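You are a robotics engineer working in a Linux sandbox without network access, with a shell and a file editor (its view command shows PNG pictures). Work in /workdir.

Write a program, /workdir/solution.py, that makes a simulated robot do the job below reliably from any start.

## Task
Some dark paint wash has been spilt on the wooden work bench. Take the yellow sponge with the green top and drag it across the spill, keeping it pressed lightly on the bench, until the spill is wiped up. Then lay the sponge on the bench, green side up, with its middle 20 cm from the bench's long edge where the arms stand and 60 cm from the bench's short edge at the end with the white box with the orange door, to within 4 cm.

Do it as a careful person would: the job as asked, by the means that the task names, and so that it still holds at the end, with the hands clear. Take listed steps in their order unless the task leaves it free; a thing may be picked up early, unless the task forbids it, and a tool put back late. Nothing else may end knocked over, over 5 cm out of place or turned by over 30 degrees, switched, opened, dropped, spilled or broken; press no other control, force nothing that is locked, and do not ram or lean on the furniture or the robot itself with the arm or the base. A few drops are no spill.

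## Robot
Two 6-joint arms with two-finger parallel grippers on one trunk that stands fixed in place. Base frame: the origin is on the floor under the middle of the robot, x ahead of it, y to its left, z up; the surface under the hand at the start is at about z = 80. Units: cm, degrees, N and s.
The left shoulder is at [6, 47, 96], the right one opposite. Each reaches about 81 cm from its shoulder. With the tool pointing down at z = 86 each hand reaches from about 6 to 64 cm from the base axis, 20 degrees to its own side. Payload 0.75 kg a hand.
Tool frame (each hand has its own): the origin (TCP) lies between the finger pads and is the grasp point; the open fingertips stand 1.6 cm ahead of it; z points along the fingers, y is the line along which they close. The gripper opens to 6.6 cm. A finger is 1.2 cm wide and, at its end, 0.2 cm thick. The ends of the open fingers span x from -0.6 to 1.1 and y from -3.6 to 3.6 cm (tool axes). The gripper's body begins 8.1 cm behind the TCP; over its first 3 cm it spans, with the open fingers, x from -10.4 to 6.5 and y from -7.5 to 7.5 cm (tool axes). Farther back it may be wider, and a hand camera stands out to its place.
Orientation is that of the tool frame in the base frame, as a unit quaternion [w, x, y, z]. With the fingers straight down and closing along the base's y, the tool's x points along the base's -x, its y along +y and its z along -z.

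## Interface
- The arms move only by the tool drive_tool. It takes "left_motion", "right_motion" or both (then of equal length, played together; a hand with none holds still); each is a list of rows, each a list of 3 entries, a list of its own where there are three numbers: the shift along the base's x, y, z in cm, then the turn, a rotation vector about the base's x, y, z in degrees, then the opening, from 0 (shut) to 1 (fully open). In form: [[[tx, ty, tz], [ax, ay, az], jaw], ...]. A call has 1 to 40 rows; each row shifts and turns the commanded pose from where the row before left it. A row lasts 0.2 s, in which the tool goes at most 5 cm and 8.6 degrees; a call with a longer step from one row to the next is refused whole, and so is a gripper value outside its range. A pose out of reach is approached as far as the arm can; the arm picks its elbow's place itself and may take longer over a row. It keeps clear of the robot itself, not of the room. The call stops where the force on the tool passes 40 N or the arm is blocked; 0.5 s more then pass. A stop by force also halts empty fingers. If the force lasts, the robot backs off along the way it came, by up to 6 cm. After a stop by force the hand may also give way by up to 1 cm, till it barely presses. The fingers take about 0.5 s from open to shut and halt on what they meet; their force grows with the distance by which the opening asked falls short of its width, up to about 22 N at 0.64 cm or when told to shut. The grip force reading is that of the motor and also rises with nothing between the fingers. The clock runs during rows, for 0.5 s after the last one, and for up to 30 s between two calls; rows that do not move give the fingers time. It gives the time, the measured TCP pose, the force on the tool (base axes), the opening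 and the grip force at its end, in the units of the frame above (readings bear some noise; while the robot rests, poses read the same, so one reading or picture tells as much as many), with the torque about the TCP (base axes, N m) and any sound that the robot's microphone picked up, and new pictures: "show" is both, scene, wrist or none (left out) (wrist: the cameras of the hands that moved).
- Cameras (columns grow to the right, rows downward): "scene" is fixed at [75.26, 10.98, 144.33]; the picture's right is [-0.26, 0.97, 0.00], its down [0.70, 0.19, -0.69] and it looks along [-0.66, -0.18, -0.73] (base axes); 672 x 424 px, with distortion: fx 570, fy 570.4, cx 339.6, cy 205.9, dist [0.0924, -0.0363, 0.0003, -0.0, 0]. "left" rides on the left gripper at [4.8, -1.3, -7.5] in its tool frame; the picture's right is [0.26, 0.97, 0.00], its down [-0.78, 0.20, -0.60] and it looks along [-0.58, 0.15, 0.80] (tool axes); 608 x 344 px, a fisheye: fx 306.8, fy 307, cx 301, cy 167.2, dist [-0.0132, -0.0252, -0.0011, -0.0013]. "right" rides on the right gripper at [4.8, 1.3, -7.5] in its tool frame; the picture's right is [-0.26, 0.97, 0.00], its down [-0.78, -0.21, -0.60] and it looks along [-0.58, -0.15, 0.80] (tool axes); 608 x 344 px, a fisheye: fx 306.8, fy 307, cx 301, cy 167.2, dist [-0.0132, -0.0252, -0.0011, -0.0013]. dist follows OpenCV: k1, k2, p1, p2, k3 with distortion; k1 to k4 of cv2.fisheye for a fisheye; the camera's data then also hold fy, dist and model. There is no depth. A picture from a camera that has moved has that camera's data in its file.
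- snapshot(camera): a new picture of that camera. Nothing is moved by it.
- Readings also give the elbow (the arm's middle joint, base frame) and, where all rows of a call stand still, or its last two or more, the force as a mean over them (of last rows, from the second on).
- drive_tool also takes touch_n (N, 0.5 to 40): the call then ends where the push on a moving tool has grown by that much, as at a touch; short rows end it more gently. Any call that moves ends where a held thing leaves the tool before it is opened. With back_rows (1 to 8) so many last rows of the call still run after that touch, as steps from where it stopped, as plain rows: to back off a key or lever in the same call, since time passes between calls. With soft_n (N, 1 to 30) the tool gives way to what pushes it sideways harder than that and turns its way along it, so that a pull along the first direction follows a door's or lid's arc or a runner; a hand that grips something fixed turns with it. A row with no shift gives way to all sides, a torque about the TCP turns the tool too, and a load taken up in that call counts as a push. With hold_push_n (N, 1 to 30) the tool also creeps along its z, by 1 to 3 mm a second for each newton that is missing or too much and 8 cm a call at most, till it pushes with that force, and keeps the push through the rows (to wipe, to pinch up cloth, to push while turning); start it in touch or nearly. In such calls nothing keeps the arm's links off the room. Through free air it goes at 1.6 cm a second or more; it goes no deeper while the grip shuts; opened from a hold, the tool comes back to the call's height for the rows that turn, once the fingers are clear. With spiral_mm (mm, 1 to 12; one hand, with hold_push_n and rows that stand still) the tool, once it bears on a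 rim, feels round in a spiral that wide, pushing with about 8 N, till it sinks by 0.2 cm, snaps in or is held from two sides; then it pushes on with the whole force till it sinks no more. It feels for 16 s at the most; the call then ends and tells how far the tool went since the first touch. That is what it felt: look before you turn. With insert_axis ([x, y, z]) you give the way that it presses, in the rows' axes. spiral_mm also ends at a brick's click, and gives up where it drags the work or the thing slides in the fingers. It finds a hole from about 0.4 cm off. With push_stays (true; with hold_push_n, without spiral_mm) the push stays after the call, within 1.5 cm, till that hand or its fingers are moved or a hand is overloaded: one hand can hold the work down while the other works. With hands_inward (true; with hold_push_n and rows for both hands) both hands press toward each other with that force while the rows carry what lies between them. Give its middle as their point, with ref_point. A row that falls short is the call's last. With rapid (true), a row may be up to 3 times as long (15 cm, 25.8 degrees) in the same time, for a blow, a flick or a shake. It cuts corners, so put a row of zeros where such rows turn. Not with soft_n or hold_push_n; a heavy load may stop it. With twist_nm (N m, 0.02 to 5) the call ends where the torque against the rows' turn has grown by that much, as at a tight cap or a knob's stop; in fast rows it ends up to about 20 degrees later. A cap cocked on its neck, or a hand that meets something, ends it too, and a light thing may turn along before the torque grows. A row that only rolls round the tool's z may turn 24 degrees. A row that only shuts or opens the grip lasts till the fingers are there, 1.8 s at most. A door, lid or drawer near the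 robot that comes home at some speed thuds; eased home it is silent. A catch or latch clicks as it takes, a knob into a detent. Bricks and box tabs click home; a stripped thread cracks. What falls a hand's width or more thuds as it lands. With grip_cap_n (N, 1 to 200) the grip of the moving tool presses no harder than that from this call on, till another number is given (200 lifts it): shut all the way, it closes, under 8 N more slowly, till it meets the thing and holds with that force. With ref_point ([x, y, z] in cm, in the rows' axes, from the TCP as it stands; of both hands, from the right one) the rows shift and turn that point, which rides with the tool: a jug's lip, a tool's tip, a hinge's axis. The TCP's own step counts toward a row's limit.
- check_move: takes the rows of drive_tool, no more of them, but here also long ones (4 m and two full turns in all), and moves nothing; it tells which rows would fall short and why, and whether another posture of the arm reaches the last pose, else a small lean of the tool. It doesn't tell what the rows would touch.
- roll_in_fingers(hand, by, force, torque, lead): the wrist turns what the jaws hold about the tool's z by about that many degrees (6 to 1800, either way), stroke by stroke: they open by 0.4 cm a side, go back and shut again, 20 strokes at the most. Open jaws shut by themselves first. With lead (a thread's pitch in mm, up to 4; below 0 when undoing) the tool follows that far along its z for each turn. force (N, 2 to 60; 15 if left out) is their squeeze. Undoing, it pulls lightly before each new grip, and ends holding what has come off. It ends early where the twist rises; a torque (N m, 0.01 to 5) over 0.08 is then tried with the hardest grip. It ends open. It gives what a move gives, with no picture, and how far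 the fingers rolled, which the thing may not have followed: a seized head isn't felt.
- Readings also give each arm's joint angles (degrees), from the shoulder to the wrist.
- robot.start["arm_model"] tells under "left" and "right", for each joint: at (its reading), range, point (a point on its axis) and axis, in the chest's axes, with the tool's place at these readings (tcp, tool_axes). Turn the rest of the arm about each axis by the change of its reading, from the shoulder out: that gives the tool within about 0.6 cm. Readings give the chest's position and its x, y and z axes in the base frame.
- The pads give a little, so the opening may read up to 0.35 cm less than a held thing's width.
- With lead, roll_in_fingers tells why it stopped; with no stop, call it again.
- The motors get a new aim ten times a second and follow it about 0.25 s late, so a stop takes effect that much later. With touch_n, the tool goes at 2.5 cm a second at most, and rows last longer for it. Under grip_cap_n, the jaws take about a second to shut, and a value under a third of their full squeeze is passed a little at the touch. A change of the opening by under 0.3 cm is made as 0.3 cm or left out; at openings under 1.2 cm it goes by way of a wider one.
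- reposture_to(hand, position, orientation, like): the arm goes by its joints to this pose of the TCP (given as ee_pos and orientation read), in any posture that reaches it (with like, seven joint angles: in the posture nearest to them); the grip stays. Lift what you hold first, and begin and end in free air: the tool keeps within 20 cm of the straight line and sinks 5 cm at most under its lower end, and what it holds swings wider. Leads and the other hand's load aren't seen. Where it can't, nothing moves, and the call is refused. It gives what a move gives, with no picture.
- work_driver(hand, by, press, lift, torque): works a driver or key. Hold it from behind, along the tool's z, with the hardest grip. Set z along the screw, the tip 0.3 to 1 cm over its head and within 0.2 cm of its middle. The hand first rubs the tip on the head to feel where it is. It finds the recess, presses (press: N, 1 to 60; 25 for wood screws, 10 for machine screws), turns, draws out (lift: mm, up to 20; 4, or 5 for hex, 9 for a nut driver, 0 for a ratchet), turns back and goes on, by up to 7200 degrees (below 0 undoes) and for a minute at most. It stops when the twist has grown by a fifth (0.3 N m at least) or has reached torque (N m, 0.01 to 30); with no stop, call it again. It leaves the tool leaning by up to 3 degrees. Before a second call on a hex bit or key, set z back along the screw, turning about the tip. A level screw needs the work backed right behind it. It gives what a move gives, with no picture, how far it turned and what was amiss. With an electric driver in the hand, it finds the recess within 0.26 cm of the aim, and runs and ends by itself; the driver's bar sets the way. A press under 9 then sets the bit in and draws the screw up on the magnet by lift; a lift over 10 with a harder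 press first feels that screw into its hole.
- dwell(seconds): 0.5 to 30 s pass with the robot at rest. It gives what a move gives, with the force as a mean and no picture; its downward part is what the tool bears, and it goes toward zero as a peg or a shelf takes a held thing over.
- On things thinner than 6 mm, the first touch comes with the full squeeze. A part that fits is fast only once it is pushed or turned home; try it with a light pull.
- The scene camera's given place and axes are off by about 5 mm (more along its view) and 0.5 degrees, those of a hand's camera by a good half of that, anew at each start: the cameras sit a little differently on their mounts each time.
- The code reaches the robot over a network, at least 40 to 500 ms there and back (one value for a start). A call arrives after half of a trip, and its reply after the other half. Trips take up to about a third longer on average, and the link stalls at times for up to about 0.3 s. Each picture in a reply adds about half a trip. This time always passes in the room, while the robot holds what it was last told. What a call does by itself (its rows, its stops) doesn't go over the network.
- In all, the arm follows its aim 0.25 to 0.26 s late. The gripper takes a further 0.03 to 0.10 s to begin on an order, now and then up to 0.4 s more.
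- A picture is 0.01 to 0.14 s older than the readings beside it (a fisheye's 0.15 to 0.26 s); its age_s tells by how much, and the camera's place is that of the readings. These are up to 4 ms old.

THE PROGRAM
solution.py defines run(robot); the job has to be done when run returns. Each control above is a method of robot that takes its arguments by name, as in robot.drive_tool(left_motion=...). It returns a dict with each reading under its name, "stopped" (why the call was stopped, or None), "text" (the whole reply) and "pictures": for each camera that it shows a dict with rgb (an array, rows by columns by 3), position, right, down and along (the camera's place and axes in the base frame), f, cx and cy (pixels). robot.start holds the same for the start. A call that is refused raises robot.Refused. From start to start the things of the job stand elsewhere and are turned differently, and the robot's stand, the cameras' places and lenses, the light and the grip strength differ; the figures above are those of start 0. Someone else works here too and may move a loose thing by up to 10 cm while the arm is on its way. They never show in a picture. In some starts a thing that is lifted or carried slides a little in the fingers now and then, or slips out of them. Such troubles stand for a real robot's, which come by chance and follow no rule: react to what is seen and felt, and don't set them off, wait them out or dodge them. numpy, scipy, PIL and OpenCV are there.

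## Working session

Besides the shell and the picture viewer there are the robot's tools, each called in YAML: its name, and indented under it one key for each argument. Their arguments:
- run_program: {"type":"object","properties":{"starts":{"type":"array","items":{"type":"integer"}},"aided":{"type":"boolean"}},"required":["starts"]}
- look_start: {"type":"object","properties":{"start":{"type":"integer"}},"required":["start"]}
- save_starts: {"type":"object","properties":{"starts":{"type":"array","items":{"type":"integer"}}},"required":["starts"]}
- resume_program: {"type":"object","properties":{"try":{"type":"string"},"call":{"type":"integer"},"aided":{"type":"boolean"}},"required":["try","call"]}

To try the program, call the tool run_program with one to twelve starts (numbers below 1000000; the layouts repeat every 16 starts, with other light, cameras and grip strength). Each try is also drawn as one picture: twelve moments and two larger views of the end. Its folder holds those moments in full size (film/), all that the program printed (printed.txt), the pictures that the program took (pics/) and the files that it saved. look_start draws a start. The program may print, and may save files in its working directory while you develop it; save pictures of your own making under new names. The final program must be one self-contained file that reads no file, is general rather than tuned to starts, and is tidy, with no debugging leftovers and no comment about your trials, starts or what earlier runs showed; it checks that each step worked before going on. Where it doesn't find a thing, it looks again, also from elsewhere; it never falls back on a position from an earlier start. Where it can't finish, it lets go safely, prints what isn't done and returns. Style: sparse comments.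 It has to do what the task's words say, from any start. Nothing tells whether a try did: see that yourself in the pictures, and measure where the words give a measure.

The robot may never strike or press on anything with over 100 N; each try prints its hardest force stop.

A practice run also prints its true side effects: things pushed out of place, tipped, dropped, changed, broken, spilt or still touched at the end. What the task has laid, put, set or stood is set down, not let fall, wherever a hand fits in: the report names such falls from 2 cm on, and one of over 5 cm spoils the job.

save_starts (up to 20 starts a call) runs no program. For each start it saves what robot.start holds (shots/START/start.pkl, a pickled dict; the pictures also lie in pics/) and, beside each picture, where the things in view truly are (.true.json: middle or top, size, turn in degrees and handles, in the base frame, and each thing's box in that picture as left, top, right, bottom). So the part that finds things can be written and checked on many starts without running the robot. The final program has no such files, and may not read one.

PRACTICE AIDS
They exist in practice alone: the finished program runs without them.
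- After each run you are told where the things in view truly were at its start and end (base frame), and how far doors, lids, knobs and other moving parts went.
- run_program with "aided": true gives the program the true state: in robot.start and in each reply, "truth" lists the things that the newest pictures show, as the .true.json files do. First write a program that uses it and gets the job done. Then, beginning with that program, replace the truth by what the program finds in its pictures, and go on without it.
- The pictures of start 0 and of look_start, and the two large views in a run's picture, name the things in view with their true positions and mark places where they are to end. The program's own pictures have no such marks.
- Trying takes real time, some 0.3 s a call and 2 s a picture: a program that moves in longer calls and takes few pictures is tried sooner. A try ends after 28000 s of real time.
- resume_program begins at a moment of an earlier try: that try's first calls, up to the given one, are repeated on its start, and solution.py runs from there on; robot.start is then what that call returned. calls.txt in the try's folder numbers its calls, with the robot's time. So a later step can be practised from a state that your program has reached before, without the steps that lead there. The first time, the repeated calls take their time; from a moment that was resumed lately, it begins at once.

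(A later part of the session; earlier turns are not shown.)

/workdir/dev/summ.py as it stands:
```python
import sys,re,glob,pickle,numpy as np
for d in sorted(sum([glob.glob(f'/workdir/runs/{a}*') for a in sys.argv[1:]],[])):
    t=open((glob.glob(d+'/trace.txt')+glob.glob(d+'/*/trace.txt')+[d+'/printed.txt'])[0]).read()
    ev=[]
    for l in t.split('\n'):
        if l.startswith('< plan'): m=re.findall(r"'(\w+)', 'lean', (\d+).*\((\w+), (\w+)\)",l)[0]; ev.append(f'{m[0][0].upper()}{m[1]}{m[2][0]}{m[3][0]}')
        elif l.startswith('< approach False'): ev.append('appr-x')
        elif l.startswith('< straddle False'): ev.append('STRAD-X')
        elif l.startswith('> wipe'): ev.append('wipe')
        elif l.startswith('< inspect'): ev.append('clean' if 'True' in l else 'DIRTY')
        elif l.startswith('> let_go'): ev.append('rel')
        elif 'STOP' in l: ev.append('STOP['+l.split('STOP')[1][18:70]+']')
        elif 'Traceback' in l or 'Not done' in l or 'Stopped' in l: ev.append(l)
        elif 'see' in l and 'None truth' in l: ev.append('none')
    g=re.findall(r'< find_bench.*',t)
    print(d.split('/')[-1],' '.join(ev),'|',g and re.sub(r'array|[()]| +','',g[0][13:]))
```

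```bash
cd /workdir; python dev/summ.py 015 | cut -c1-260; for s in 28 31 26 29; do echo == $s; sed -n '1,/< find_bench/p' runs/015_start$s/trace.txt | cut -c1-120 | grep -v "^>"; grep "see " runs/015_start$s/trace.txt | tail -2; done
```

```text
015_start24 L30TT wipe clean rel | [25.77,-44.88],[46.3,14.94]
015_start25 L30TT wipe STOP[(left hand): the force on the tool passed its limit ] rel R30TT wipe clean rel | [21.25,-50.87],[41.25,9.13]
015_start26 R30TT wipe clean rel | [22.56,-54.98],[42.71,4.97]
015_start27 L30TT wipe DIRTY rel L30TT wipe DIRTY rel L30TT appr-x L30TT wipe DIRTY rel L30TT STRAD-X rel R30TT wipe clean rel | [20.1,-50.95],[40.05,9.06]
015_start28 L30TT appr-x L30TT wipe clean rel | [22.26,-54.24],[42.41,5.71]
015_start29 L30TT appr-x L30TT wipe clean rel | [19.65,-50.7],[39.62,9.32]
015_start30 L30TT wipe clean rel | [21.71,-50.54],[41.36,9.58]
015_start31 L30TT wipe clean rel | [20.5,-51.61],[40.2,8.49]
015_start32 R30TT none STRAD-X rel R30TT none STRAD-X rel R20TT wipe clean rel | [20.5,-54.14],[40.69,5.8]
015_start33 L25TT wipe clean rel | [20.86,-44.62],[41.27,15.24]
015_start34 L25TT wipe clean rel | [21.52,-43.78],[40.77,16.47]
015_start35 L30TT wipe clean rel | [20.5,-50.75],[40.86,9.13]
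== 28
  edge 0 (array([22.38, -3.38]), -0.2, 96.5)
  edge 90 (array([ 26.4 , -51.46]), 88.7, 9.5)
    #1 2s l  d [-2.71 22.2  -4.14] p [ 29.12  37.88 100.49] [-0.1 -0.7 -0.2] F [11.7, -4.9, 4.5] g 6.6 0.1 
    #2 5s r  d [ -1.71 -37.03  -2.26] p [ 31.52 -48.9   96.33] [ 0.2 -0.8  0.6] F [13.6, -1.3, 1.4] g 6.6 0.1 
  edge 90 (array([ 55.  , -54.72]), 88.8, 19.25)
    #4 6s r  d [-0.14 -3.36 -6.33] p [ 31.76 -52.39  90.74] [-0.1  1.5  0.3] F [0.2, 0.7, 7.3] g 6.6 0.1 
  edge 90 None
  edge 90 None
    #7 8s r  d [0.   0.   1.56] p [ 31.25 -52.39  91.12] [-0.1 -0.5  0.9] F [1.3, 0.7, -10.7] g 6.6 0.0 
    #8 9s r  d [0.   0.   1.18] p [ 31.12 -52.4   92.23] [-0.1 -0.5  0.9] F [3.0, 1.9, -10.3] g 6.6 0.1 
    #9 10s r  d [-2.12 14.4   7.77] p [ 28.91 -38.5   99.95] [-0.1  0.6 -0.9] F [0.2, -0.4, -8.2] g 6.6 0.1 
  edge 0 (array([22.38, -3.38]), -0.1, 96.5)
< find_bench (array([ 22.26, -54.24]), array([42.41,  5.71]))
  #84 see hand ([42.5, 5.53], 131.6, -0.1, [0.3, 0.6]) truth ([42.8, 5.7, 81.6], -50.0, 0)
  #87 see scene ([42.88, 4.23], 130.1, 0.09, [0.2, 0.3]) truth ([42.8, 5.7, 81.6], -50.0, 0)
== 31
  edge 0 (array([20.29,  0.24]), 0.1, 76.0)
  edge 90 (array([ 41.89, -50.12]), 90.4, 40.5)
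    #1 2s l  d [-6.92 16.48 -6.45] p [ 29.12  37.72 100.24] [-0.  -0.5  0.1] F [10.3, -5.2, 4.3] g 6.59 0.1 
    #2 5s r  d [ -4.82 -38.61  -8.39] p [ 29.19 -48.08  96.54] [-0.  -0.8  0.9] F [12.5, -0.4, 1.9] g 6.59 0.0 
  edge 90 (array([ 53.03, -50.94]), 91.7, 15.75)
    #4 7s r  d [ 0.1  -1.52 -6.54] p [ 29.35 -49.68  90.68] [-0.2  1.8  0.3] F [0.7, 1.0, 7.0] g 6.59 0.0 
  edge 90 (array([ 49.6 , -51.26]), 90.9, 10.5)
    #6 9s r  d [0.   0.   1.62] p [ 28.74 -49.64  91.07] [-0.2 -0.1  0.5] F [1.4, -0.1, -9.9] g 6.59 0.0 
    #7 10s r  d [0.   0.   1.23] p [ 28.75 -49.65  92.3 ] [-0.1 -0.1  0.5] F [1.5, -0.8, -10.5] g 6.59 0.0 
    #8 12s r  d [ 0.25 11.65  7.7 ] p [ 29.17 -38.38 100.46] [ 0.1  1.1 -0.2] F [-8.3, -4.0, -5.9] g 6.59 0.1 
  edge 0 (array([ 20.3 , -12.02]), 0.3, 57.5)
< find_bench (array([ 20.5 , -51.61]), array([40.2 ,  8.49]))
  #74 see hand ([40.26, 8.18], 131.4, -0.16, [1.4, -1.7]) truth ([39.8, 7.4, 81.6], -51.0, 0)
  #77 see scene ([39.13, 7.52], 129.1, -0.02, [0.0, -0.0]) truth ([39.8, 7.4, 81.6], -51.0, 0)
== 26
  edge 0 (array([22.68,  0.7 ]), -0.2, 79.75)
  edge 90 None
  edge 90 (array([ 42.12, -53.43]), 91.3, 11.5)
    #1 2s l  d [-3.44 23.66 -5.97] p [ 29.03  37.86 100.4 ] [-0.1 -0.8 -0.1] F [10.3, -4.6, 4.0] g 6.59 0.0 
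    #2 5s r  d [ -7.19 -36.02  -2.25] p [ 31.77 -51.22  96.4 ] [ 0.2 -0.7  0.9] F [13.6, -1.9, 2.3] g 6.59 0.1 
  edge 90 (array([ 47.25, -55.34]), 90.5, 37.25)
    #4 6s r  d [-0.09 -2.24 -6.4 ] p [ 31.53 -53.6   90.84] [-0.2  1.6  0.3] F [0.5, 0.6, 6.6] g 6.59 0.1 
  edge 90 (array([ 47.5 , -54.86]), 90.6, 36.75)
    #6 7s r  d [0.   0.   1.46] p [ 31.17 -53.55  91.09] [-0.2 -0.   0.7] F [0.9, 0.4, -9.5] g 6.59 0.1 
    #7 8s r  d [0.   0.   1.21] p [ 31.12 -53.57  92.27] [-0.3 -0.2  0.7] F [1.3, 0.4, -10.4] g 6.59 0.1 
    #8 9s r  d [-2.12 15.57  7.73] p [ 29.29 -38.38 100.01] [-0.   0.3 -1. ] F [0.2, -0.4, -7.6] g 6.59 0.1 
  edge 0 (array([22.7 ,  0.67]), -0.1, 79.25)
< find_bench (array([ 22.56, -54.98]), array([42.71,  4.97]))
  #76 see hand ([43.1, 5.54], 55.2, -0.31, [-0.6, 0.4]) truth ([43.2, 5.4, 81.6], 54.0, 0)
  #80 see scene ([43.74, 5.41], 54.4, 0.12, [0.1, 0.2]) truth ([43.2, 5.4, 81.6], 54.0, 0)
== 29
  edge 0 (array([ 19.53, -16.5 ]), 0.2, 62.25)
  edge 90 (array([ 36.88, -47.69]), 90.8, 35.0)
    #1 2s l  d [-3.08 22.94 -6.77] p [ 28.95  37.78 100.33] [-0.1 -0.5 -0. ] F [13.0, -5.7, 5.0] g 6.59 0.1 
    #2 5s r  d [ -5.98 -37.68  -2.21] p [ 28.58 -45.48  96.54] [ 0.2 -0.5  0.7] F [12.0, 1.1, 1.8] g 6.59 0.1 
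  edge 90 (array([ 45.12, -50.08]), 95.3, 41.5)
    #4 6s r  d [-0.05 -3.95 -6.54] p [ 28.49 -49.4   90.75] [-0.1  1.3  0.5] F [0.2, 0.9, 6.8] g 6.59 0.1 
  edge 90 (array([ 45.75, -49.11]), 95.9, 40.25)
    #6 7s r  d [0.   0.   1.55] p [ 28.1  -49.47  91.18] [-0.1 -0.3  0.7] F [1.3, 2.5, -10.3] g 6.59 0.1 
    #7 8s r  d [0.   0.   1.12] p [ 28.11 -49.45  92.3 ] [-0.1 -0.3  0.8] F [2.2, 0.5, -10.1] g 6.59 0.1 
    #8 9s r  d [ 0.89 11.45  7.7 ] p [ 29.19 -38.34 100.62] [-0.1  1.3 -0.1] F [-8.6, -3.7, -5.4] g 6.59 0.1 
  edge 0 (array([ 19.64, -16.5 ]), 0.0, 62.25)
< find_bench (array([ 19.65, -50.7 ]), array([39.62,  9.32]))
  #84 see hand ([39.64, 9.25], 131.8, 0.13, [0.4, -3.0]) truth ([39.4, 8.6, 81.6], -52.0, 0)
  #87 see scene ([38.74, 8.29], 128.3, 0.29, [-0.4, -0.8]) truth ([39.4, 8.6, 81.6], -52.0, 0)
```

```bash
cd /workdir; ls; ls dev; ls tries 2>/dev/null | tail -20; wc -l dev/p_*.py; cat dev/build.sh
```

```text
dev
pics
runs
shots
solution.py
start0
build.sh
cam.py
dbg.py
e1.py
e2.py
e3.py
e4.py
e5.py
hk.py
kin.py
lib0.py
m.jpg
m.png
m2.jpg
mont.py
old_cam.py
old_sponge.py
ov2.py
ov_left0.jpg
ov_left1.jpg
ov_right0.jpg
ov_right1.jpg
ov_scene0.jpg
ov_scene1.jpg
overview.py
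p_bench.py
p_cam.py
p_grasp.py
p_hand.py
p_job.py
p_sponge.py
pic.py
sd.py
summ.py
t1.py
t10.py
t11.py
t12.py
t13.py
t2.py
t3.py
t4.py
t5.py
t6.py
t6.txt
t7.py
t8.py
t9.py
top_right.jpg
top_scene.jpg
tops.py
tops2.py
x1.py
z.py
   80 dev/p_bench.py
   87 dev/p_cam.py
  163 dev/p_grasp.py
  100 dev/p_hand.py
  224 dev/p_job.py
  145 dev/p_sponge.py
  799 total
#!/bin/sh
cd /workdir; cat dev/p_cam.py dev/p_sponge.py dev/p_bench.py dev/p_hand.py dev/p_grasp.py dev/p_job.py ${1:+dev/dbg.py} > solution.py; python -c "import solution"
```

```bash
cd /workdir; cat dev/p_cam.py dev/p_bench.py
```

```text
from itertools import product

import cv2
import numpy as np
from scipy import ndimage
from scipy.optimize import least_squares
from scipy.spatial.transform import Rotation as Rot

BENCH_Z = 80.0
SPONGE_HALF = np.array([4.71, 3.21])
SPONGE_HEIGHT = 3.2
SPONGE_TOP = BENCH_Z + SPONGE_HEIGHT
PAD_THICKNESS = 0.66
PAD_CORNER = 0.8
TIP = np.array([0.8, 3.35, 1.6])
TOE = np.array([0.6, 3.33, 1.6])
GOAL = (20.0, 60.0)
HOVER_Z = 92.0


def heading(deg):
    return np.array([np.cos(np.radians(deg)), np.sin(np.radians(deg))])


def bearing(v):
    return float(np.degrees(np.arctan2(v[1], v[0])))


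def wrap(deg, period=360.0):
    return (deg + period / 2) % period - period / 2


class View:
    """A picture with its camera model."""

    def __init__(self, picture, hand=None):
        self.rgb = picture["rgb"]
        self.hand = hand
        self.pos = np.array(picture["position"], float)
        u, _, vt = np.linalg.svd(np.array([picture[k] for k in ("right", "down", "along")], float))
        self.axes = u @ vt
        self.focal = np.array([picture["f"], picture.get("fy", picture["f"])], float)
        self.centre = np.array([picture["cx"], picture["cy"]], float)
        k = np.array(picture.get("dist", [0.0] * 5), float)
        self.angles = np.linspace(0, 1.3, 400)
        if picture.get("model") == "fisheye":
            t = self.angles
            self.radii = t * (1 + k[0] * t**2 + k[1] * t**4 + k[2] * t**6 + k[3] * t**8)
        else:
            self.angles *= 0.65
            t = np.tan(self.angles)
            self.radii = t * (1 + k[0] * t**2 + k[1] * t**4 + k[4] * t**6)
        self.radii = np.maximum.accumulate(self.radii)

    def project(self, points):
        q = (np.asarray(points, float) - self.pos) @ self.axes.T
        r = np.hypot(q[..., 0], q[..., 1]) + 1e-9
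        radius = np.interp(np.arctan2(r, q[..., 2]), self.angles, self.radii, right=10.0)
        return q[..., :2] * (radius / r)[..., None] * self.focal + self.centre

    def rays(self, pixels):
        q = (np.asarray(pixels, float) - self.centre) / self.focal
        r = np.hypot(q[..., 0], q[..., 1]) + 1e-9
        angle = np.interp(r, self.radii, self.angles)
        local = np.concatenate([q * (np.sin(angle) / r)[..., None], np.cos(angle)[..., None]], -1)
        return local @ self.axes

    def on_plane(self, pixels, z):
        return cut(self.pos, self.rays(pixels), z)


def cut(origin, rays, z):
    """Where rays meet the level z; rays that never do end far away."""
    return origin[:2] + rays[..., :2] * ((z - origin[2]) / np.minimum(rays[..., 2], -1e-3))[..., None]


def box_distance(points, half, corner=0.0):
    q = np.abs(points) - half + corner
    return np.linalg.norm(np.maximum(q, 0), axis=-1) + np.minimum(q.max(-1), 0) - corner


def green_mask(rgb):
    """What is clearly green, with the shaded or glaring parts that adjoin it."""
    r, g, b = cv2.GaussianBlur(rgb.astype(np.float32), (0, 0), 1.0).transpose(2, 0, 1)
    clear = ndimage.binary_opening((g - r > 0.09 * g + 3) & (g - b > 0.06 * g + 2), np.ones((3, 3)))
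    faint = ndimage.binary_opening((g - r > 0.02 * g + 0.5) & (g - b > 0.06 * g + 1), np.ones((3, 3)))
    return ndimage.binary_fill_holes(ndimage.binary_dilation(clear, iterations=30, mask=faint))


CELL = 0.25
GRID = np.stack(np.meshgrid(np.arange(8, 66, CELL), np.arange(-85, 45, CELL), indexing="ij"), -1)


def grow(mask, radius):
    disc = cv2.getStructuringElement(cv2.MORPH_ELLIPSE, (2 * round(radius / CELL) + 1,) * 2)
    return cv2.dilate(mask.astype(np.uint8), disc) > 0


def shrink(mask, radius):
    return ~grow(~mask, radius)


def patches(mask, least):
    labels, _ = ndimage.label(mask)
    areas = np.bincount(labels.ravel()) * CELL**2
    return [labels == k for k in np.argsort(-areas) if k and areas[k] >= least]


class Chart:
    """A picture laid out flat on the bench top."""

    def __init__(self, view):
        pixels = view.project(np.dstack([GRID, np.full(GRID.shape[:2], BENCH_Z)]))
        self.seen = in_picture(view, pixels) & ~behind_fingers(view, pixels)
        if view.hand is not None:
            self.seen &= np.linalg.norm((pixels - view.centre) / view.focal, axis=-1) < 0.92
        smooth = cv2.GaussianBlur(view.rgb.astype(np.float32), (0, 0), 0.8)
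        rgb = cv2.remap(smooth, pixels.astype(np.float32), None, cv2.INTER_LINEAR) * self.seen[..., None]
        colour = np.median(rgb[rgb[..., 0] >= np.percentile(rgb[self.seen][:, 0], 85)], 0)
        # Shade on the wood is darker but redder, so it hardly shows in twice red less blue.
        tone = np.array([2, 0, -1])
        self.wood = (patches(grow(shrink(rgb @ tone > 0.7 * colour @ tone, 0.5), 0.5), 0) or [~self.seen])[0]

        lit = (self.wood & (rgb[..., 2] > 0.85 * colour[2])).astype(np.float32)
        weight = cv2.GaussianBlur(lit, (0, 0), 6 / CELL)[..., None]
        plain = (cv2.GaussianBlur(rgb * lit[..., None], (0, 0), 6 / CELL) + 0.01 * colour) / (weight + 0.01)
        if colour[1] > 228:
            plain[..., 0] = (plain * [1, 1.12, 1.27]).max(-1)
        self.ratio = rgb / (plain + 1)
        r, g, b = self.ratio.transpose(2, 0, 1)
        self.bare = self.seen & ~grow(self.seen & ((r < 0.42) | (g > 1.25 * r)), 0.75)
        self.paint = self.bare & (g < 0.86) & (self.ratio @ tone < 0.88)

    def edge(self, inward):
        """Points on the bench's straight edge that has the wood toward the heading inward, and its normal."""
        rim = GRID[self.wood & grow(shrink(self.seen, 1.0) & ~self.wood, CELL)]
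        best = rim[:0]
        for normal in map(heading, inward + np.arange(-10, 10.1, 0.5)):
            offset = rim @ normal - np.percentile(GRID[self.wood][::5] @ normal, 0.05)
            best = max(best, rim[np.abs(offset) < 0.4], key=len)
        if len(best) * CELL < 6:
            return None
        normal = np.linalg.svd(best - best.mean(0), full_matrices=False)[2][1]
        normal *= np.sign(normal @ heading(inward))
        return (best, normal) if abs(wrap(bearing(normal) - inward)) < 12 else None

    def spill(self, zone):
        """The largest even, dark patch that lies free on the wood, and whether all of it is in view."""
        for patch in patches(ndimage.binary_fill_holes(shrink(grow(self.paint & zone, 0.25), 0.25)), 18):
            core, ring = shrink(patch, 0.5), grow(patch, 1.5) & ~grow(patch, 0.5)
            free = (self.wood & ring).sum() > max(0.85 * (self.bare & ring).sum(), 0.4 * ring.sum())
            if not free or core.sum() < 0.4 * patch.sum():
                continue
            r, g, b = np.median(self.ratio[core], 0)
            even = np.std(self.ratio[core][:, 0]) < 0.1
            sharp = g < 0.85 * np.median(self.ratio[self.wood & ring][:, 1])
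            if 0.45 < r < 0.8 and 0.65 < b / r < 1.1 and even and sharp:
                return patch, self.bare[ring].mean() > 0.97
        return None, False

    def remains(self, zone):
        """Where the wood is seen to be clean, and where paint is left. Patches that adjoin the robot tell neither."""
        left = np.zeros_like(zone)
        for patch in patches(self.paint & zone, 0.3):
            if self.bare[grow(patch, 0.25)].all():
                left |= patch
        return self.bare & ~self.paint, left
```

```bash
cd /workdir; cat dev/p_job.py
```

```text
class Stuck(Exception):
    """The job can't go on."""


class Job:
    def __init__(self, robot):
        self.robot, self.state = robot, robot.start
        self.left, self.right = Hand(self, "left"), Hand(self, "right")
        self.grasp, self.misses = None, []
        self.wiped, self.laid, self.wipes = False, False, 0

    @property
    def must_wipe(self):
        return not self.wiped and self.wipes < 4

    def other(self, hand):
        return self.right if hand is self.left else self.left

    def scene(self):
        return View(self.robot.snapshot(camera="scene")["pictures"]["scene"])

    def find_bench(self):
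        """Measures the corner at the box's end, which is the right one as seen from the arms' side."""
        pictures = self.robot.start["pictures"]
        charts = [Chart(View(pictures["scene"])), Chart(self.right.look(pictures["right"]))]
        long_edge, short_edge = (charts[0].edge(a) or charts[1].edge(a) for a in (0, 90))
        self.left.park()
        for stand in ([24, -30, 104], [30, -50, 104], [30, -68, 104], [38, -45, 108]):
            if long_edge and short_edge:
                break
            self.right.go(stand, attitude(0, -10), within=2, tries=2)
            chart = Chart(self.right.look())
            long_edge, short_edge = long_edge or chart.edge(0), short_edge or chart.edge(90)
        if not (long_edge and short_edge):
            raise Stuck("the bench's edges weren't found")

        # A hand's camera is true only close to its fingers, so the short edge is measured from right over it.
        near = np.array([long_edge[0][:, 0].mean() + 11, short_edge[0][:, 1].mean()])
        for height in (96, 90, 90):
            self.right.go([near[0] - 2, near[1] + 2, height], attitude(0), within=1, tries=2, speed=4)
            edge = Chart(self.right.look()).edge(90)
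            if edge:
                moved = edge[1] @ (edge[0].mean(0) - near) / edge[1][1]
                near[1] += moved
                if height < 95 and abs(moved) < 1.5:
                    break
        self.right.park()
        points, self.inward = Chart(self.scene()).edge(0) or long_edge
        self.along = heading(bearing(self.inward) + 90)
        self.corner = near + self.inward * (self.inward @ (points.mean(0) - near))
        self.goal = self.on_bench(*GOAL)

    def on_bench(self, from_long, from_short):
        return self.corner + from_long * self.inward + from_short * self.along

    def lookouts(self):
        """Pictures of the bench: from the scene camera, then from the hands at one place after another."""
        yield self.scene()
        for hand, ys in ((self.left, (28, 14, 2)), (self.right, (-8, -22, -36))):
            for y in ys:
                hand.go([self.corner[0] + 3, y, 104], attitude(0), within=2, tries=2, speed=4)
                yield hand.look()
            hand.park()
            yield self.scene()

    def find_spill(self):
        zone = ((GRID - self.corner) @ self.inward > 2) & ((GRID - self.corner) @ self.along > 3)
        spill, whole = next((found for found in (Chart(v).spill(zone) for v in self.lookouts()) if found[0] is not None),
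                            (None, False))
        if spill is None:
            raise Stuck("the spill wasn't found")
        if not whole:
            self.left.park()
            closer = Chart(self.right.look_at(GRID[spill].mean(0))).spill(grow(spill, 10))[0]
            spill = spill if closer is None else spill | closer
        self.spill = spill
        self.left.park()
        self.right.park()

    def find_sponge(self):
        seen = next(filter(None, map(find_sponge, self.lookouts())), None)
        if seen is None:
            raise Stuck("the sponge wasn't found lying green side up")
        return Sighting([*seen.xy, seen.yaw, 0, 0, 0])

    def strokes(self, hand):
        """The sponge's heading and its path: to and fro across the arm's direction, over every lane twice."""
        points = GRID[self.spill]
        yaw = hand.outward(points.mean(0))
        out, side = heading(yaw), heading(yaw + 90 * hand.sign)
        radii, spans = points @ out, points @ side
        spare = max(0, np.ptp(radii) / 2 + 1.8 - SPONGE_HALF[0])
        lanes = (radii.min() + radii.max()) / 2 + np.linspace(-spare, spare, 1 + int(np.ceil(spare / 3)))
        path = []
        for k, lane in enumerate([*lanes, *lanes]):
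            near = spans[np.abs(radii - lane) < SPONGE_HALF[0] + 1]
            path += [lane * out + span * side for span in (near.min() - 3, near.max() + 1.5)[::-1 if k % 2 else 1]]
        return yaw, path

    def plan(self, seen):
        """The grasp that gets the most done with the arm most at ease, whether it wipes, and whether it lays."""
        options = []
        for hand in (self.left, self.right):
            yaw, path = self.strokes(hand)
            # The arm holds its height best going outward; the middle of the free strip is the safest way to nudge.
            good_nudge = heading(hand.outward(seen.xy)) + [0.04 * (self.corner[0] + 15 - seen.xy[0]), 0]
            for lean, low in product((0, 10, 15, 20, 25, 30, 35), (1, -1)):
                grasp = Grasp(hand, seen, lean, low)
                taking = max(hand.stretch(*grasp.pose(*stage)) for stage in ((0, -2, -2), (0, -3, 8), (14, -4, 1)))
                wiping = max(grasp.stretch(xy, yaw) for xy in path)
                laying = grasp.stretch(self.goal, hand.outward(self.goal))
                wipes = self.must_wipe and wiping < MOST_STRETCH
                lays = (wipes or not self.must_wipe) and laying < MOST_STRETCH
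                cost = max(EASY_STRETCH, taking, wiping if wipes else 0, laying if lays else 0)
                cost += lean / 20 + 3 * (lean > 30) + 10 * (grasp.nudge @ good_nudge < 0) - 6 * wipes - 6 * lays
                cost += sum(1 + 2 * (abs(miss.lean - lean) < 8) for miss in self.misses if miss.hand is hand)
                if taking < MOST_STRETCH:
                    options.append((cost, grasp, bool(wipes), bool(lays)))
        if not options:
            raise Stuck("the sponge is out of reach")
        return min(options, key=lambda option: option[0])[1:]

    def between_hands(self):
        """A dry place that both hands reach well."""
        places = [self.on_bench(9, d) for d in range(10, 100, 2)]
        places = [p for p in places if self.wiped or np.linalg.norm(GRID[self.spill] - p, axis=1).min() > 8]
        return min(places, key=lambda p: max(np.linalg.norm(p - hand.shoulder[:2]) for hand in (self.left, self.right)))

    def wipe(self, grasp):
        yaw, path = self.strokes(grasp.hand)
        grasp.carry(path[0], yaw)
        grasp.set_down()
        if grasp.hand.pos[2] > grasp.rest + 2:
            raise Lost
        for xy in path[1:]:
            grasp.drag(xy)
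        self.wipes += 1
        grasp.rest = grasp.hand.pos[2]
        aside = GRID[self.spill].mean(0) + [0, 18 * grasp.hand.sign]
        grasp.carry(aside, grasp.hand.outward(aside))

    def inspect(self, hand):
        """Looks for paint that is left, with the scene camera and with the free hand."""
        charts = [Chart(self.scene()), Chart(hand.look_at(GRID[self.spill].mean(0)))]
        hand.park()
        clean, left = zip(*(chart.remains(grow(self.spill, 3.5)) for chart in charts))
        self.wiped = np.any(clean, 0)[self.spill].mean() > 0.95 and not np.any(left)
        self.spill = self.spill | grow(np.any(left, 0), 1.0)

    def release(self):
        grasp, self.grasp = self.grasp, None
        if grasp is None:
            return
        if grasp.hand.gap > 1:
            grasp.set_down()
            grasp.let_go()
        else:
            grasp.hand.rise_to(HOVER_Z)
            grasp.hand.grip(1.0)

    def use(self, grasp, wipes, lays):
        """Takes the sponge that the fingers hover over, and gets as far as this one hold allows."""
        if not grasp.straddle():
            self.misses.append(grasp)
            grasp.let_go()
            return
        self.grasp = grasp
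        try:
            grasp.shut()
            if wipes:
                self.wipe(grasp)
                self.inspect(self.other(grasp.hand))
            place = self.goal if lays and not self.must_wipe else self.between_hands()
            grasp.carry(place, grasp.hand.outward(place))
        except Lost:
            if grasp.holds():
                self.misses.append(grasp)
        self.release()

    def look_again(self, grasp, before):
        """After a broken-off approach: finds the sponge anew, and notes the grasp as a miss unless it was moved."""
        hand = grasp.hand
        hand.rise_to(HOVER_Z)
        seen = find_sponge(hand.look())
        if seen is None:
            hand.park()
            seen = self.find_sponge()
        if np.linalg.norm(seen.xy - before.xy) < 2:
            self.misses.append(grasp)
        return seen

    def work(self):
        self.find_bench()
        self.find_spill()
        seen = self.find_sponge()
        for _ in range(16):
            grasp, wipes, lays = self.plan(seen)
            hand = grasp.hand
            self.other(hand).park()
            if grasp.approach():
                self.use(grasp, wipes, lays)
                hand.park()
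                seen = self.find_sponge()
            else:
                seen = self.look_again(grasp, seen)
            self.laid = not self.must_wipe and np.linalg.norm(seen.xy - self.goal) < 3
            if self.laid:
                return
        raise Stuck("the tries are used up")


def run(robot):
    job = Job(robot)
    try:
        job.work()
    except (Stuck, robot.Refused) as trouble:
        print(f"Stopped: {trouble}.")
        job.release()
    job.left.park()
    job.right.park()
    print("The spill is wiped up." if job.wiped else "Not done: the spill isn't wiped up.")
    print("The sponge lies at its place." if job.laid else "Not done: the sponge isn't laid at its place.")
```

```bash
cd /workdir; cat dev/p_sponge.py dev/p_hand.py
```

```text
def sample(image, pixels):
    return ndimage.map_coordinates(image, [pixels[..., 1], pixels[..., 0]], order=1, mode="nearest")


def in_picture(view, pixels, margin=2):
    size = np.array(view.rgb.shape[1::-1])
    return ((pixels > margin) & (pixels < size - 1 - margin)).all(-1)


def find_mount_error(view, tcp, rot):
    """Shift of a hand camera (tool axes) that puts the open fingertips where they are seen."""
    grey = np.log(cv2.GaussianBlur(view.rgb[..., 1].astype(np.float32), (0, 0), 1.0) + 20)
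    step = 0.02
    xs, ys = np.arange(-1.4, 2.4, step), np.arange(1.8, 5.8, step)
    run = np.arange(4, 38)
    tips = []
    for sign in (-1, 1):
        x, y = np.meshgrid(xs, sign * ys, indexing="ij")
        local = np.stack([x, y, np.full_like(x, TIP[2])], -1)
        patch = ndimage.gaussian_filter(sample(grey, view.project(tcp + local @ rot.as_matrix().T)), 1.5)
        up, out = np.gradient(patch)
        inner = np.sort([np.roll(-out, i, 0) for i in run], 0)[:24].mean(0)
        upper = np.sort([np.roll(up, (round(0.25 * i), -i), (0, 1)) for i in run], 0)[:24].mean(0)
        score = (np.maximum(inner, 0) * np.maximum(upper, 0))[40:, :-40]
        i, j = np.unravel_index(score.argmax(), score.shape)
        if score[i, j] < 0.02**2:
            return None
        tips.append(local[i + 40, j])
    scale = 2 * TIP[1] / (tips[1][1] - tips[0][1])
    if abs(scale - 1) > 0.12 or abs(tips[1][0] - tips[0][0]) > 0.2:
        return None
    camera = rot.inv().apply(view.pos - tcp)
    return TIP * [1, 0, 1] - scale * (np.mean(tips, 0) - camera) - camera


def behind_fingers(view, pixels):
    """Which pixels of a hand camera lie on or next to its fingers."""
    if view.hand is None:
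        return np.zeros(pixels.shape[:-1], bool)
    tcp, rot, gap = view.hand
    origin = rot.inv().apply(view.pos - tcp)
    rays = view.rays(pixels) @ rot.as_matrix()
    p = origin + rays * ((TIP[2] - origin[2]) / np.maximum(rays[..., 2:], 1e-3))
    x, out = p[..., 0] - TIP[0], np.abs(p[..., 1]) - gap / 2
    slope = np.where(p[..., 1] * origin[1] > 0, 0.3, 0.55)
    return (x < 0.25 - 0.17 * np.maximum(out, 0)) & (out > -0.2 + slope * np.maximum(-x - 1.2, 0))


def pad_outline(view, mask):
    """Points on the free rim of the green pad, and the outward directions there."""
    contours, _ = cv2.findContours(mask.astype(np.uint8), cv2.RETR_EXTERNAL, cv2.CHAIN_APPROX_NONE)
    rim = np.vstack([ndimage.gaussian_filter1d(c[:, 0].astype(float), 3, axis=0, mode="wrap") for c in contours])
    tangent = np.roll(rim, -1, 0) - np.roll(rim, 1, 0)
    normal = tangent[:, ::-1] * [-1, 1] / (np.linalg.norm(tangent, axis=1, keepdims=True) + 1e-9)
    keep = slice(None, None, max(1, len(rim) // 140))
    rim, normal = rim[keep], normal[keep]
    steps = np.arange(-3, 8.1, 0.5)
    red = cv2.GaussianBlur(view.rgb[..., 0].astype(np.float32), (0, 0), 0.9)
    profile = sample(red, rim[:, None] + steps[:, None] * normal[:, None])
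    rise = profile[:, 2:] - profile[:, :-2]
    points = rim + normal * steps[1:-1][rise.argmax(1)][:, None]
    outside, inside = sample(red, points + 2.5 * normal), sample(red, points - 2.5 * normal)
    free = (outside > 1.3 * inside + 15) & (outside > 70)
    free &= in_picture(view, points) & in_picture(view, rim) & ~behind_fingers(view, points)
    return points[free], normal[free]


class Sighting:
    """The sponge as one camera sees it. For a hand camera, rise and tilt tell how the hand truly stands."""

    def __init__(self, params):
        self.xy, self.yaw, self.rise = np.array(params[:2]), float(params[2]), float(params[3])
        self.tilt = Rot.from_rotvec([params[4], params[5], 0], degrees=True)


def find_sponge(view, tilt_sd=4.0):
    green = green_mask(view.rgb)
    labels, count = ndimage.label(green)
    blobs = []
    for k, box in enumerate(ndimage.find_objects(labels), 1):
        rows, cols = np.nonzero(labels[box] == k)
        if len(rows) < 60:
            continue
        flat = view.on_plane(np.stack([cols + box[1].start, rows + box[0].start], -1), SPONGE_TOP)
        centre, area = flat.mean(0), cv2.contourArea(cv2.convexHull(flat.astype(np.float32)))
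        if 10 < centre[0] < 70 and abs(centre[1]) < 65 and area < 150:
            blobs.append((area, k, centre))
    if not blobs or max(blobs)[0] < 12:
        return None
    centre = max(blobs)[2]
    mask = np.isin(labels, [k for _, k, c in blobs if np.linalg.norm(c - centre) < 6])
    points, normal = pad_outline(view, mask)
    if len(points) < 25:
        return None
    rays = view.rays(points)
    per_pixel = np.linalg.norm(view.on_plane(points + normal, SPONGE_TOP) - view.on_plane(points, SPONGE_TOP), axis=1)
    sigma = np.hypot(per_pixel, 0.04)
    pivot = view.pos if view.hand is None else view.hand[0]
    prior = np.array([0.2, 0.3, 0.3] if view.hand is None else [1.0, tilt_sd, tilt_sd])

    def rig(p):
        tilt = Rot.from_rotvec([p[4], p[5], 0], degrees=True).as_matrix()
        return pivot + tilt @ (view.pos - pivot) + [0, 0, p[3]], tilt

    def axes(p):
        return np.array([heading(p[2]), heading(p[2] + 90)])

    def on_pad(p):
        origin, tilt = rig(p)
        return np.array([(cut(origin, rays @ tilt.T, SPONGE_TOP - d) - p[:2]) @ axes(p).T for d in (0.1, PAD_THICKNESS)])

    def errors(p):
        return box_distance(on_pad(p), SPONGE_HALF, PAD_CORNER).min(0) / sigma

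    def residuals(p):
        e = errors(p)
        return np.concatenate([np.sign(e) * np.sqrt(2 * np.log1p(e**2 / 2)), 2 * p[3:] / prior])

    grid = np.stack(np.meshgrid(np.linspace(-1, 1, 12), np.linspace(-1, 1, 8)), -1).reshape(-1, 2) * (SPONGE_HALF - 0.7)

    def misfit(p):
        origin, tilt = rig(p)
        top = np.column_stack([p[:2] + grid @ axes(p), np.full(len(grid), SPONGE_TOP)])
        pixels = view.project(view.pos + (top - origin) @ tilt)
        bare = in_picture(view, pixels) & (sample(view.rgb[..., 0], pixels) > 140) & (sample(green * 1.0, pixels) < 0.5)
        return bare.mean() * 2 + (np.abs(errors(p)) > 2.5).mean()

    flat = view.on_plane(points, SPONGE_TOP)
    seeds = []
    for yaw in np.arange(0, 180, 7.5):
        frame = axes([0, 0, yaw])
        local = flat @ frame.T
        low, high = np.percentile(local, 3, 0) + SPONGE_HALF, np.percentile(local, 97, 0) - SPONGE_HALF
        for a in (low[0], high[0]):
            for b in (low[1], high[1]):
                seeds.append(np.array([*(np.array([a, b]) @ frame), yaw, 0, 0, 0]))
    seeds.sort(key=lambda p: np.minimum(np.abs(errors(p)) * sigma, 1.0).mean() + misfit(p) * 0.2)
    fits = [least_squares(residuals, p, x_scale=[1, 1, 10, 1, 5, 5], max_nfev=40) for p in seeds[:4]]
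    best = min(fits, key=lambda f: f.cost / len(points) + misfit(f.x))
    straight = np.abs(on_pad(best.x)[0][np.abs(errors(best.x)) < 2]) < SPONGE_HALF - 1.2 * PAD_CORNER
    if misfit(best.x) > 0.35 or straight.sum(0).min() < 5:
        return None
    return Sighting(best.x)


DOWN = Rot.from_matrix(np.diag([-1.0, 1.0, -1.0]))
WRIST = np.array([0.0, 0.0, -20.0])
ARM_LENGTH = 60.6
EASY_STRETCH, MOST_STRETCH = 54.0, 58.3


def attitude(yaw, lean=0.0, roll=0.0):
    """Tool orientation: fingers down, tipped forward along the heading yaw by lean."""
    return Rot.from_euler("ZXY", [yaw, roll, -lean], degrees=True) * DOWN


class Hand:
    def __init__(self, rig, side):
        self.rig, self.side = rig, side
        self.sign = 1 if side == "left" else -1
        self.shoulder = np.array(rig.state["arm_model"][side]["point"][1]) + rig.state["chest position"]
        self.jaw = 1.0
        self.mounts = []

    def read(self, name):
        return np.array(self.rig.state[f"{self.side}_{name}"], float)

    @property
    def pos(self):
        return self.read("ee_pos")

    @property
    def rot(self):
        return Rot.from_quat(np.roll(self.read("orientation"), -1))

    @property
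    def gap(self):
        return float(self.read("finger_gap"))

    def outward(self, xy):
        return bearing(np.array(xy[:2]) - self.shoulder[:2])

    def stretch(self, pos, rot):
        """Distance from shoulder to wrist in that pose; infinite if the arm would be folded up or its wrist straight."""
        span = pos + rot.apply(WRIST) - self.shoulder
        length = np.linalg.norm(span)
        slope = np.arcsin(span[2] / length) - np.arccos(min(length / ARM_LENGTH, 1))
        forearm = np.append(heading(bearing(span)) * np.cos(slope), np.sin(slope))
        return length if length > 20 and forearm @ rot.apply([0, 0, 1]) < np.cos(np.radians(12)) else np.inf

    def shift(self, shift=(0, 0, 0), turn=(0, 0, 0), speed=3.0, rows=1, **options):
        """Returns why the move was stopped, if it was."""
        count = int(np.ceil(max(rows, np.linalg.norm(shift) / speed, np.linalg.norm(turn) / 7.0)))
        row = [(np.array(shift, float) / count).tolist(), (np.array(turn, float) / count).tolist(), self.jaw]
        for left in range(count, 0, -40):
            self.rig.state = self.rig.robot.drive_tool(**{f"{self.side}_motion": [row] * min(left, 40)}, **options)
            if self.rig.state["stopped"]:
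                return self.rig.state["stopped"]
        return None

    def go(self, pos, rot=None, within=0.5, tries=3, speed=3.0, **options):
        """The joints lag and stick, so what the readings say is missing gets added on. The height may be left out."""
        for _ in range(tries):
            shift = np.append(pos, self.pos[len(pos):]) - self.pos
            turn = np.zeros(3) if rot is None else (rot * self.rot.inv()).as_rotvec(degrees=True)
            if np.linalg.norm(shift) < within and np.linalg.norm(turn) < 1 + 3 * within:
                break
            stopped = self.shift(shift, turn, speed, **options)
            if stopped:
                return stopped
        return None

    def rise_to(self, z, speed=2.0):
        for _ in range(5):
            if self.pos[2] > z - 0.3 or self.shift((0, 0, z + 0.3 - self.pos[2]), speed=speed):
                break

    def grip(self, jaw):
        self.jaw = jaw
        self.shift(rows=6)

    def park(self):
        if self.pos[2] < HOVER_Z:
            self.rise_to(HOVER_Z)
        self.go([29, 38 * self.sign, 100], attitude(0), within=3, tries=2, speed=4)

    def look(self, picture=None):
        picture = picture or self.rig.robot.snapshot(camera=self.side)["pictures"][self.side]
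        view = View(picture, (self.pos, self.rot, self.gap))
        if self.gap > 6.55 and len(self.mounts) < 7:
            mount = find_mount_error(view, self.pos, self.rot)
            if mount is not None:
                self.mounts.append(mount)
        if self.mounts:
            view.pos += self.rot.apply(np.median(self.mounts, 0))
        return view

    def look_at(self, xy):
        """A picture from above with that place between the fingers."""
        yaw, distance = self.outward(xy), np.linalg.norm(xy - self.shoulder[:2])
        stand = xy - max(8, distance - 52) * heading(yaw) + 2 * self.sign * heading(yaw - 90)
        self.go([*stand, 99], attitude(yaw), within=1.5, tries=2, speed=4)
        return self.look()
```

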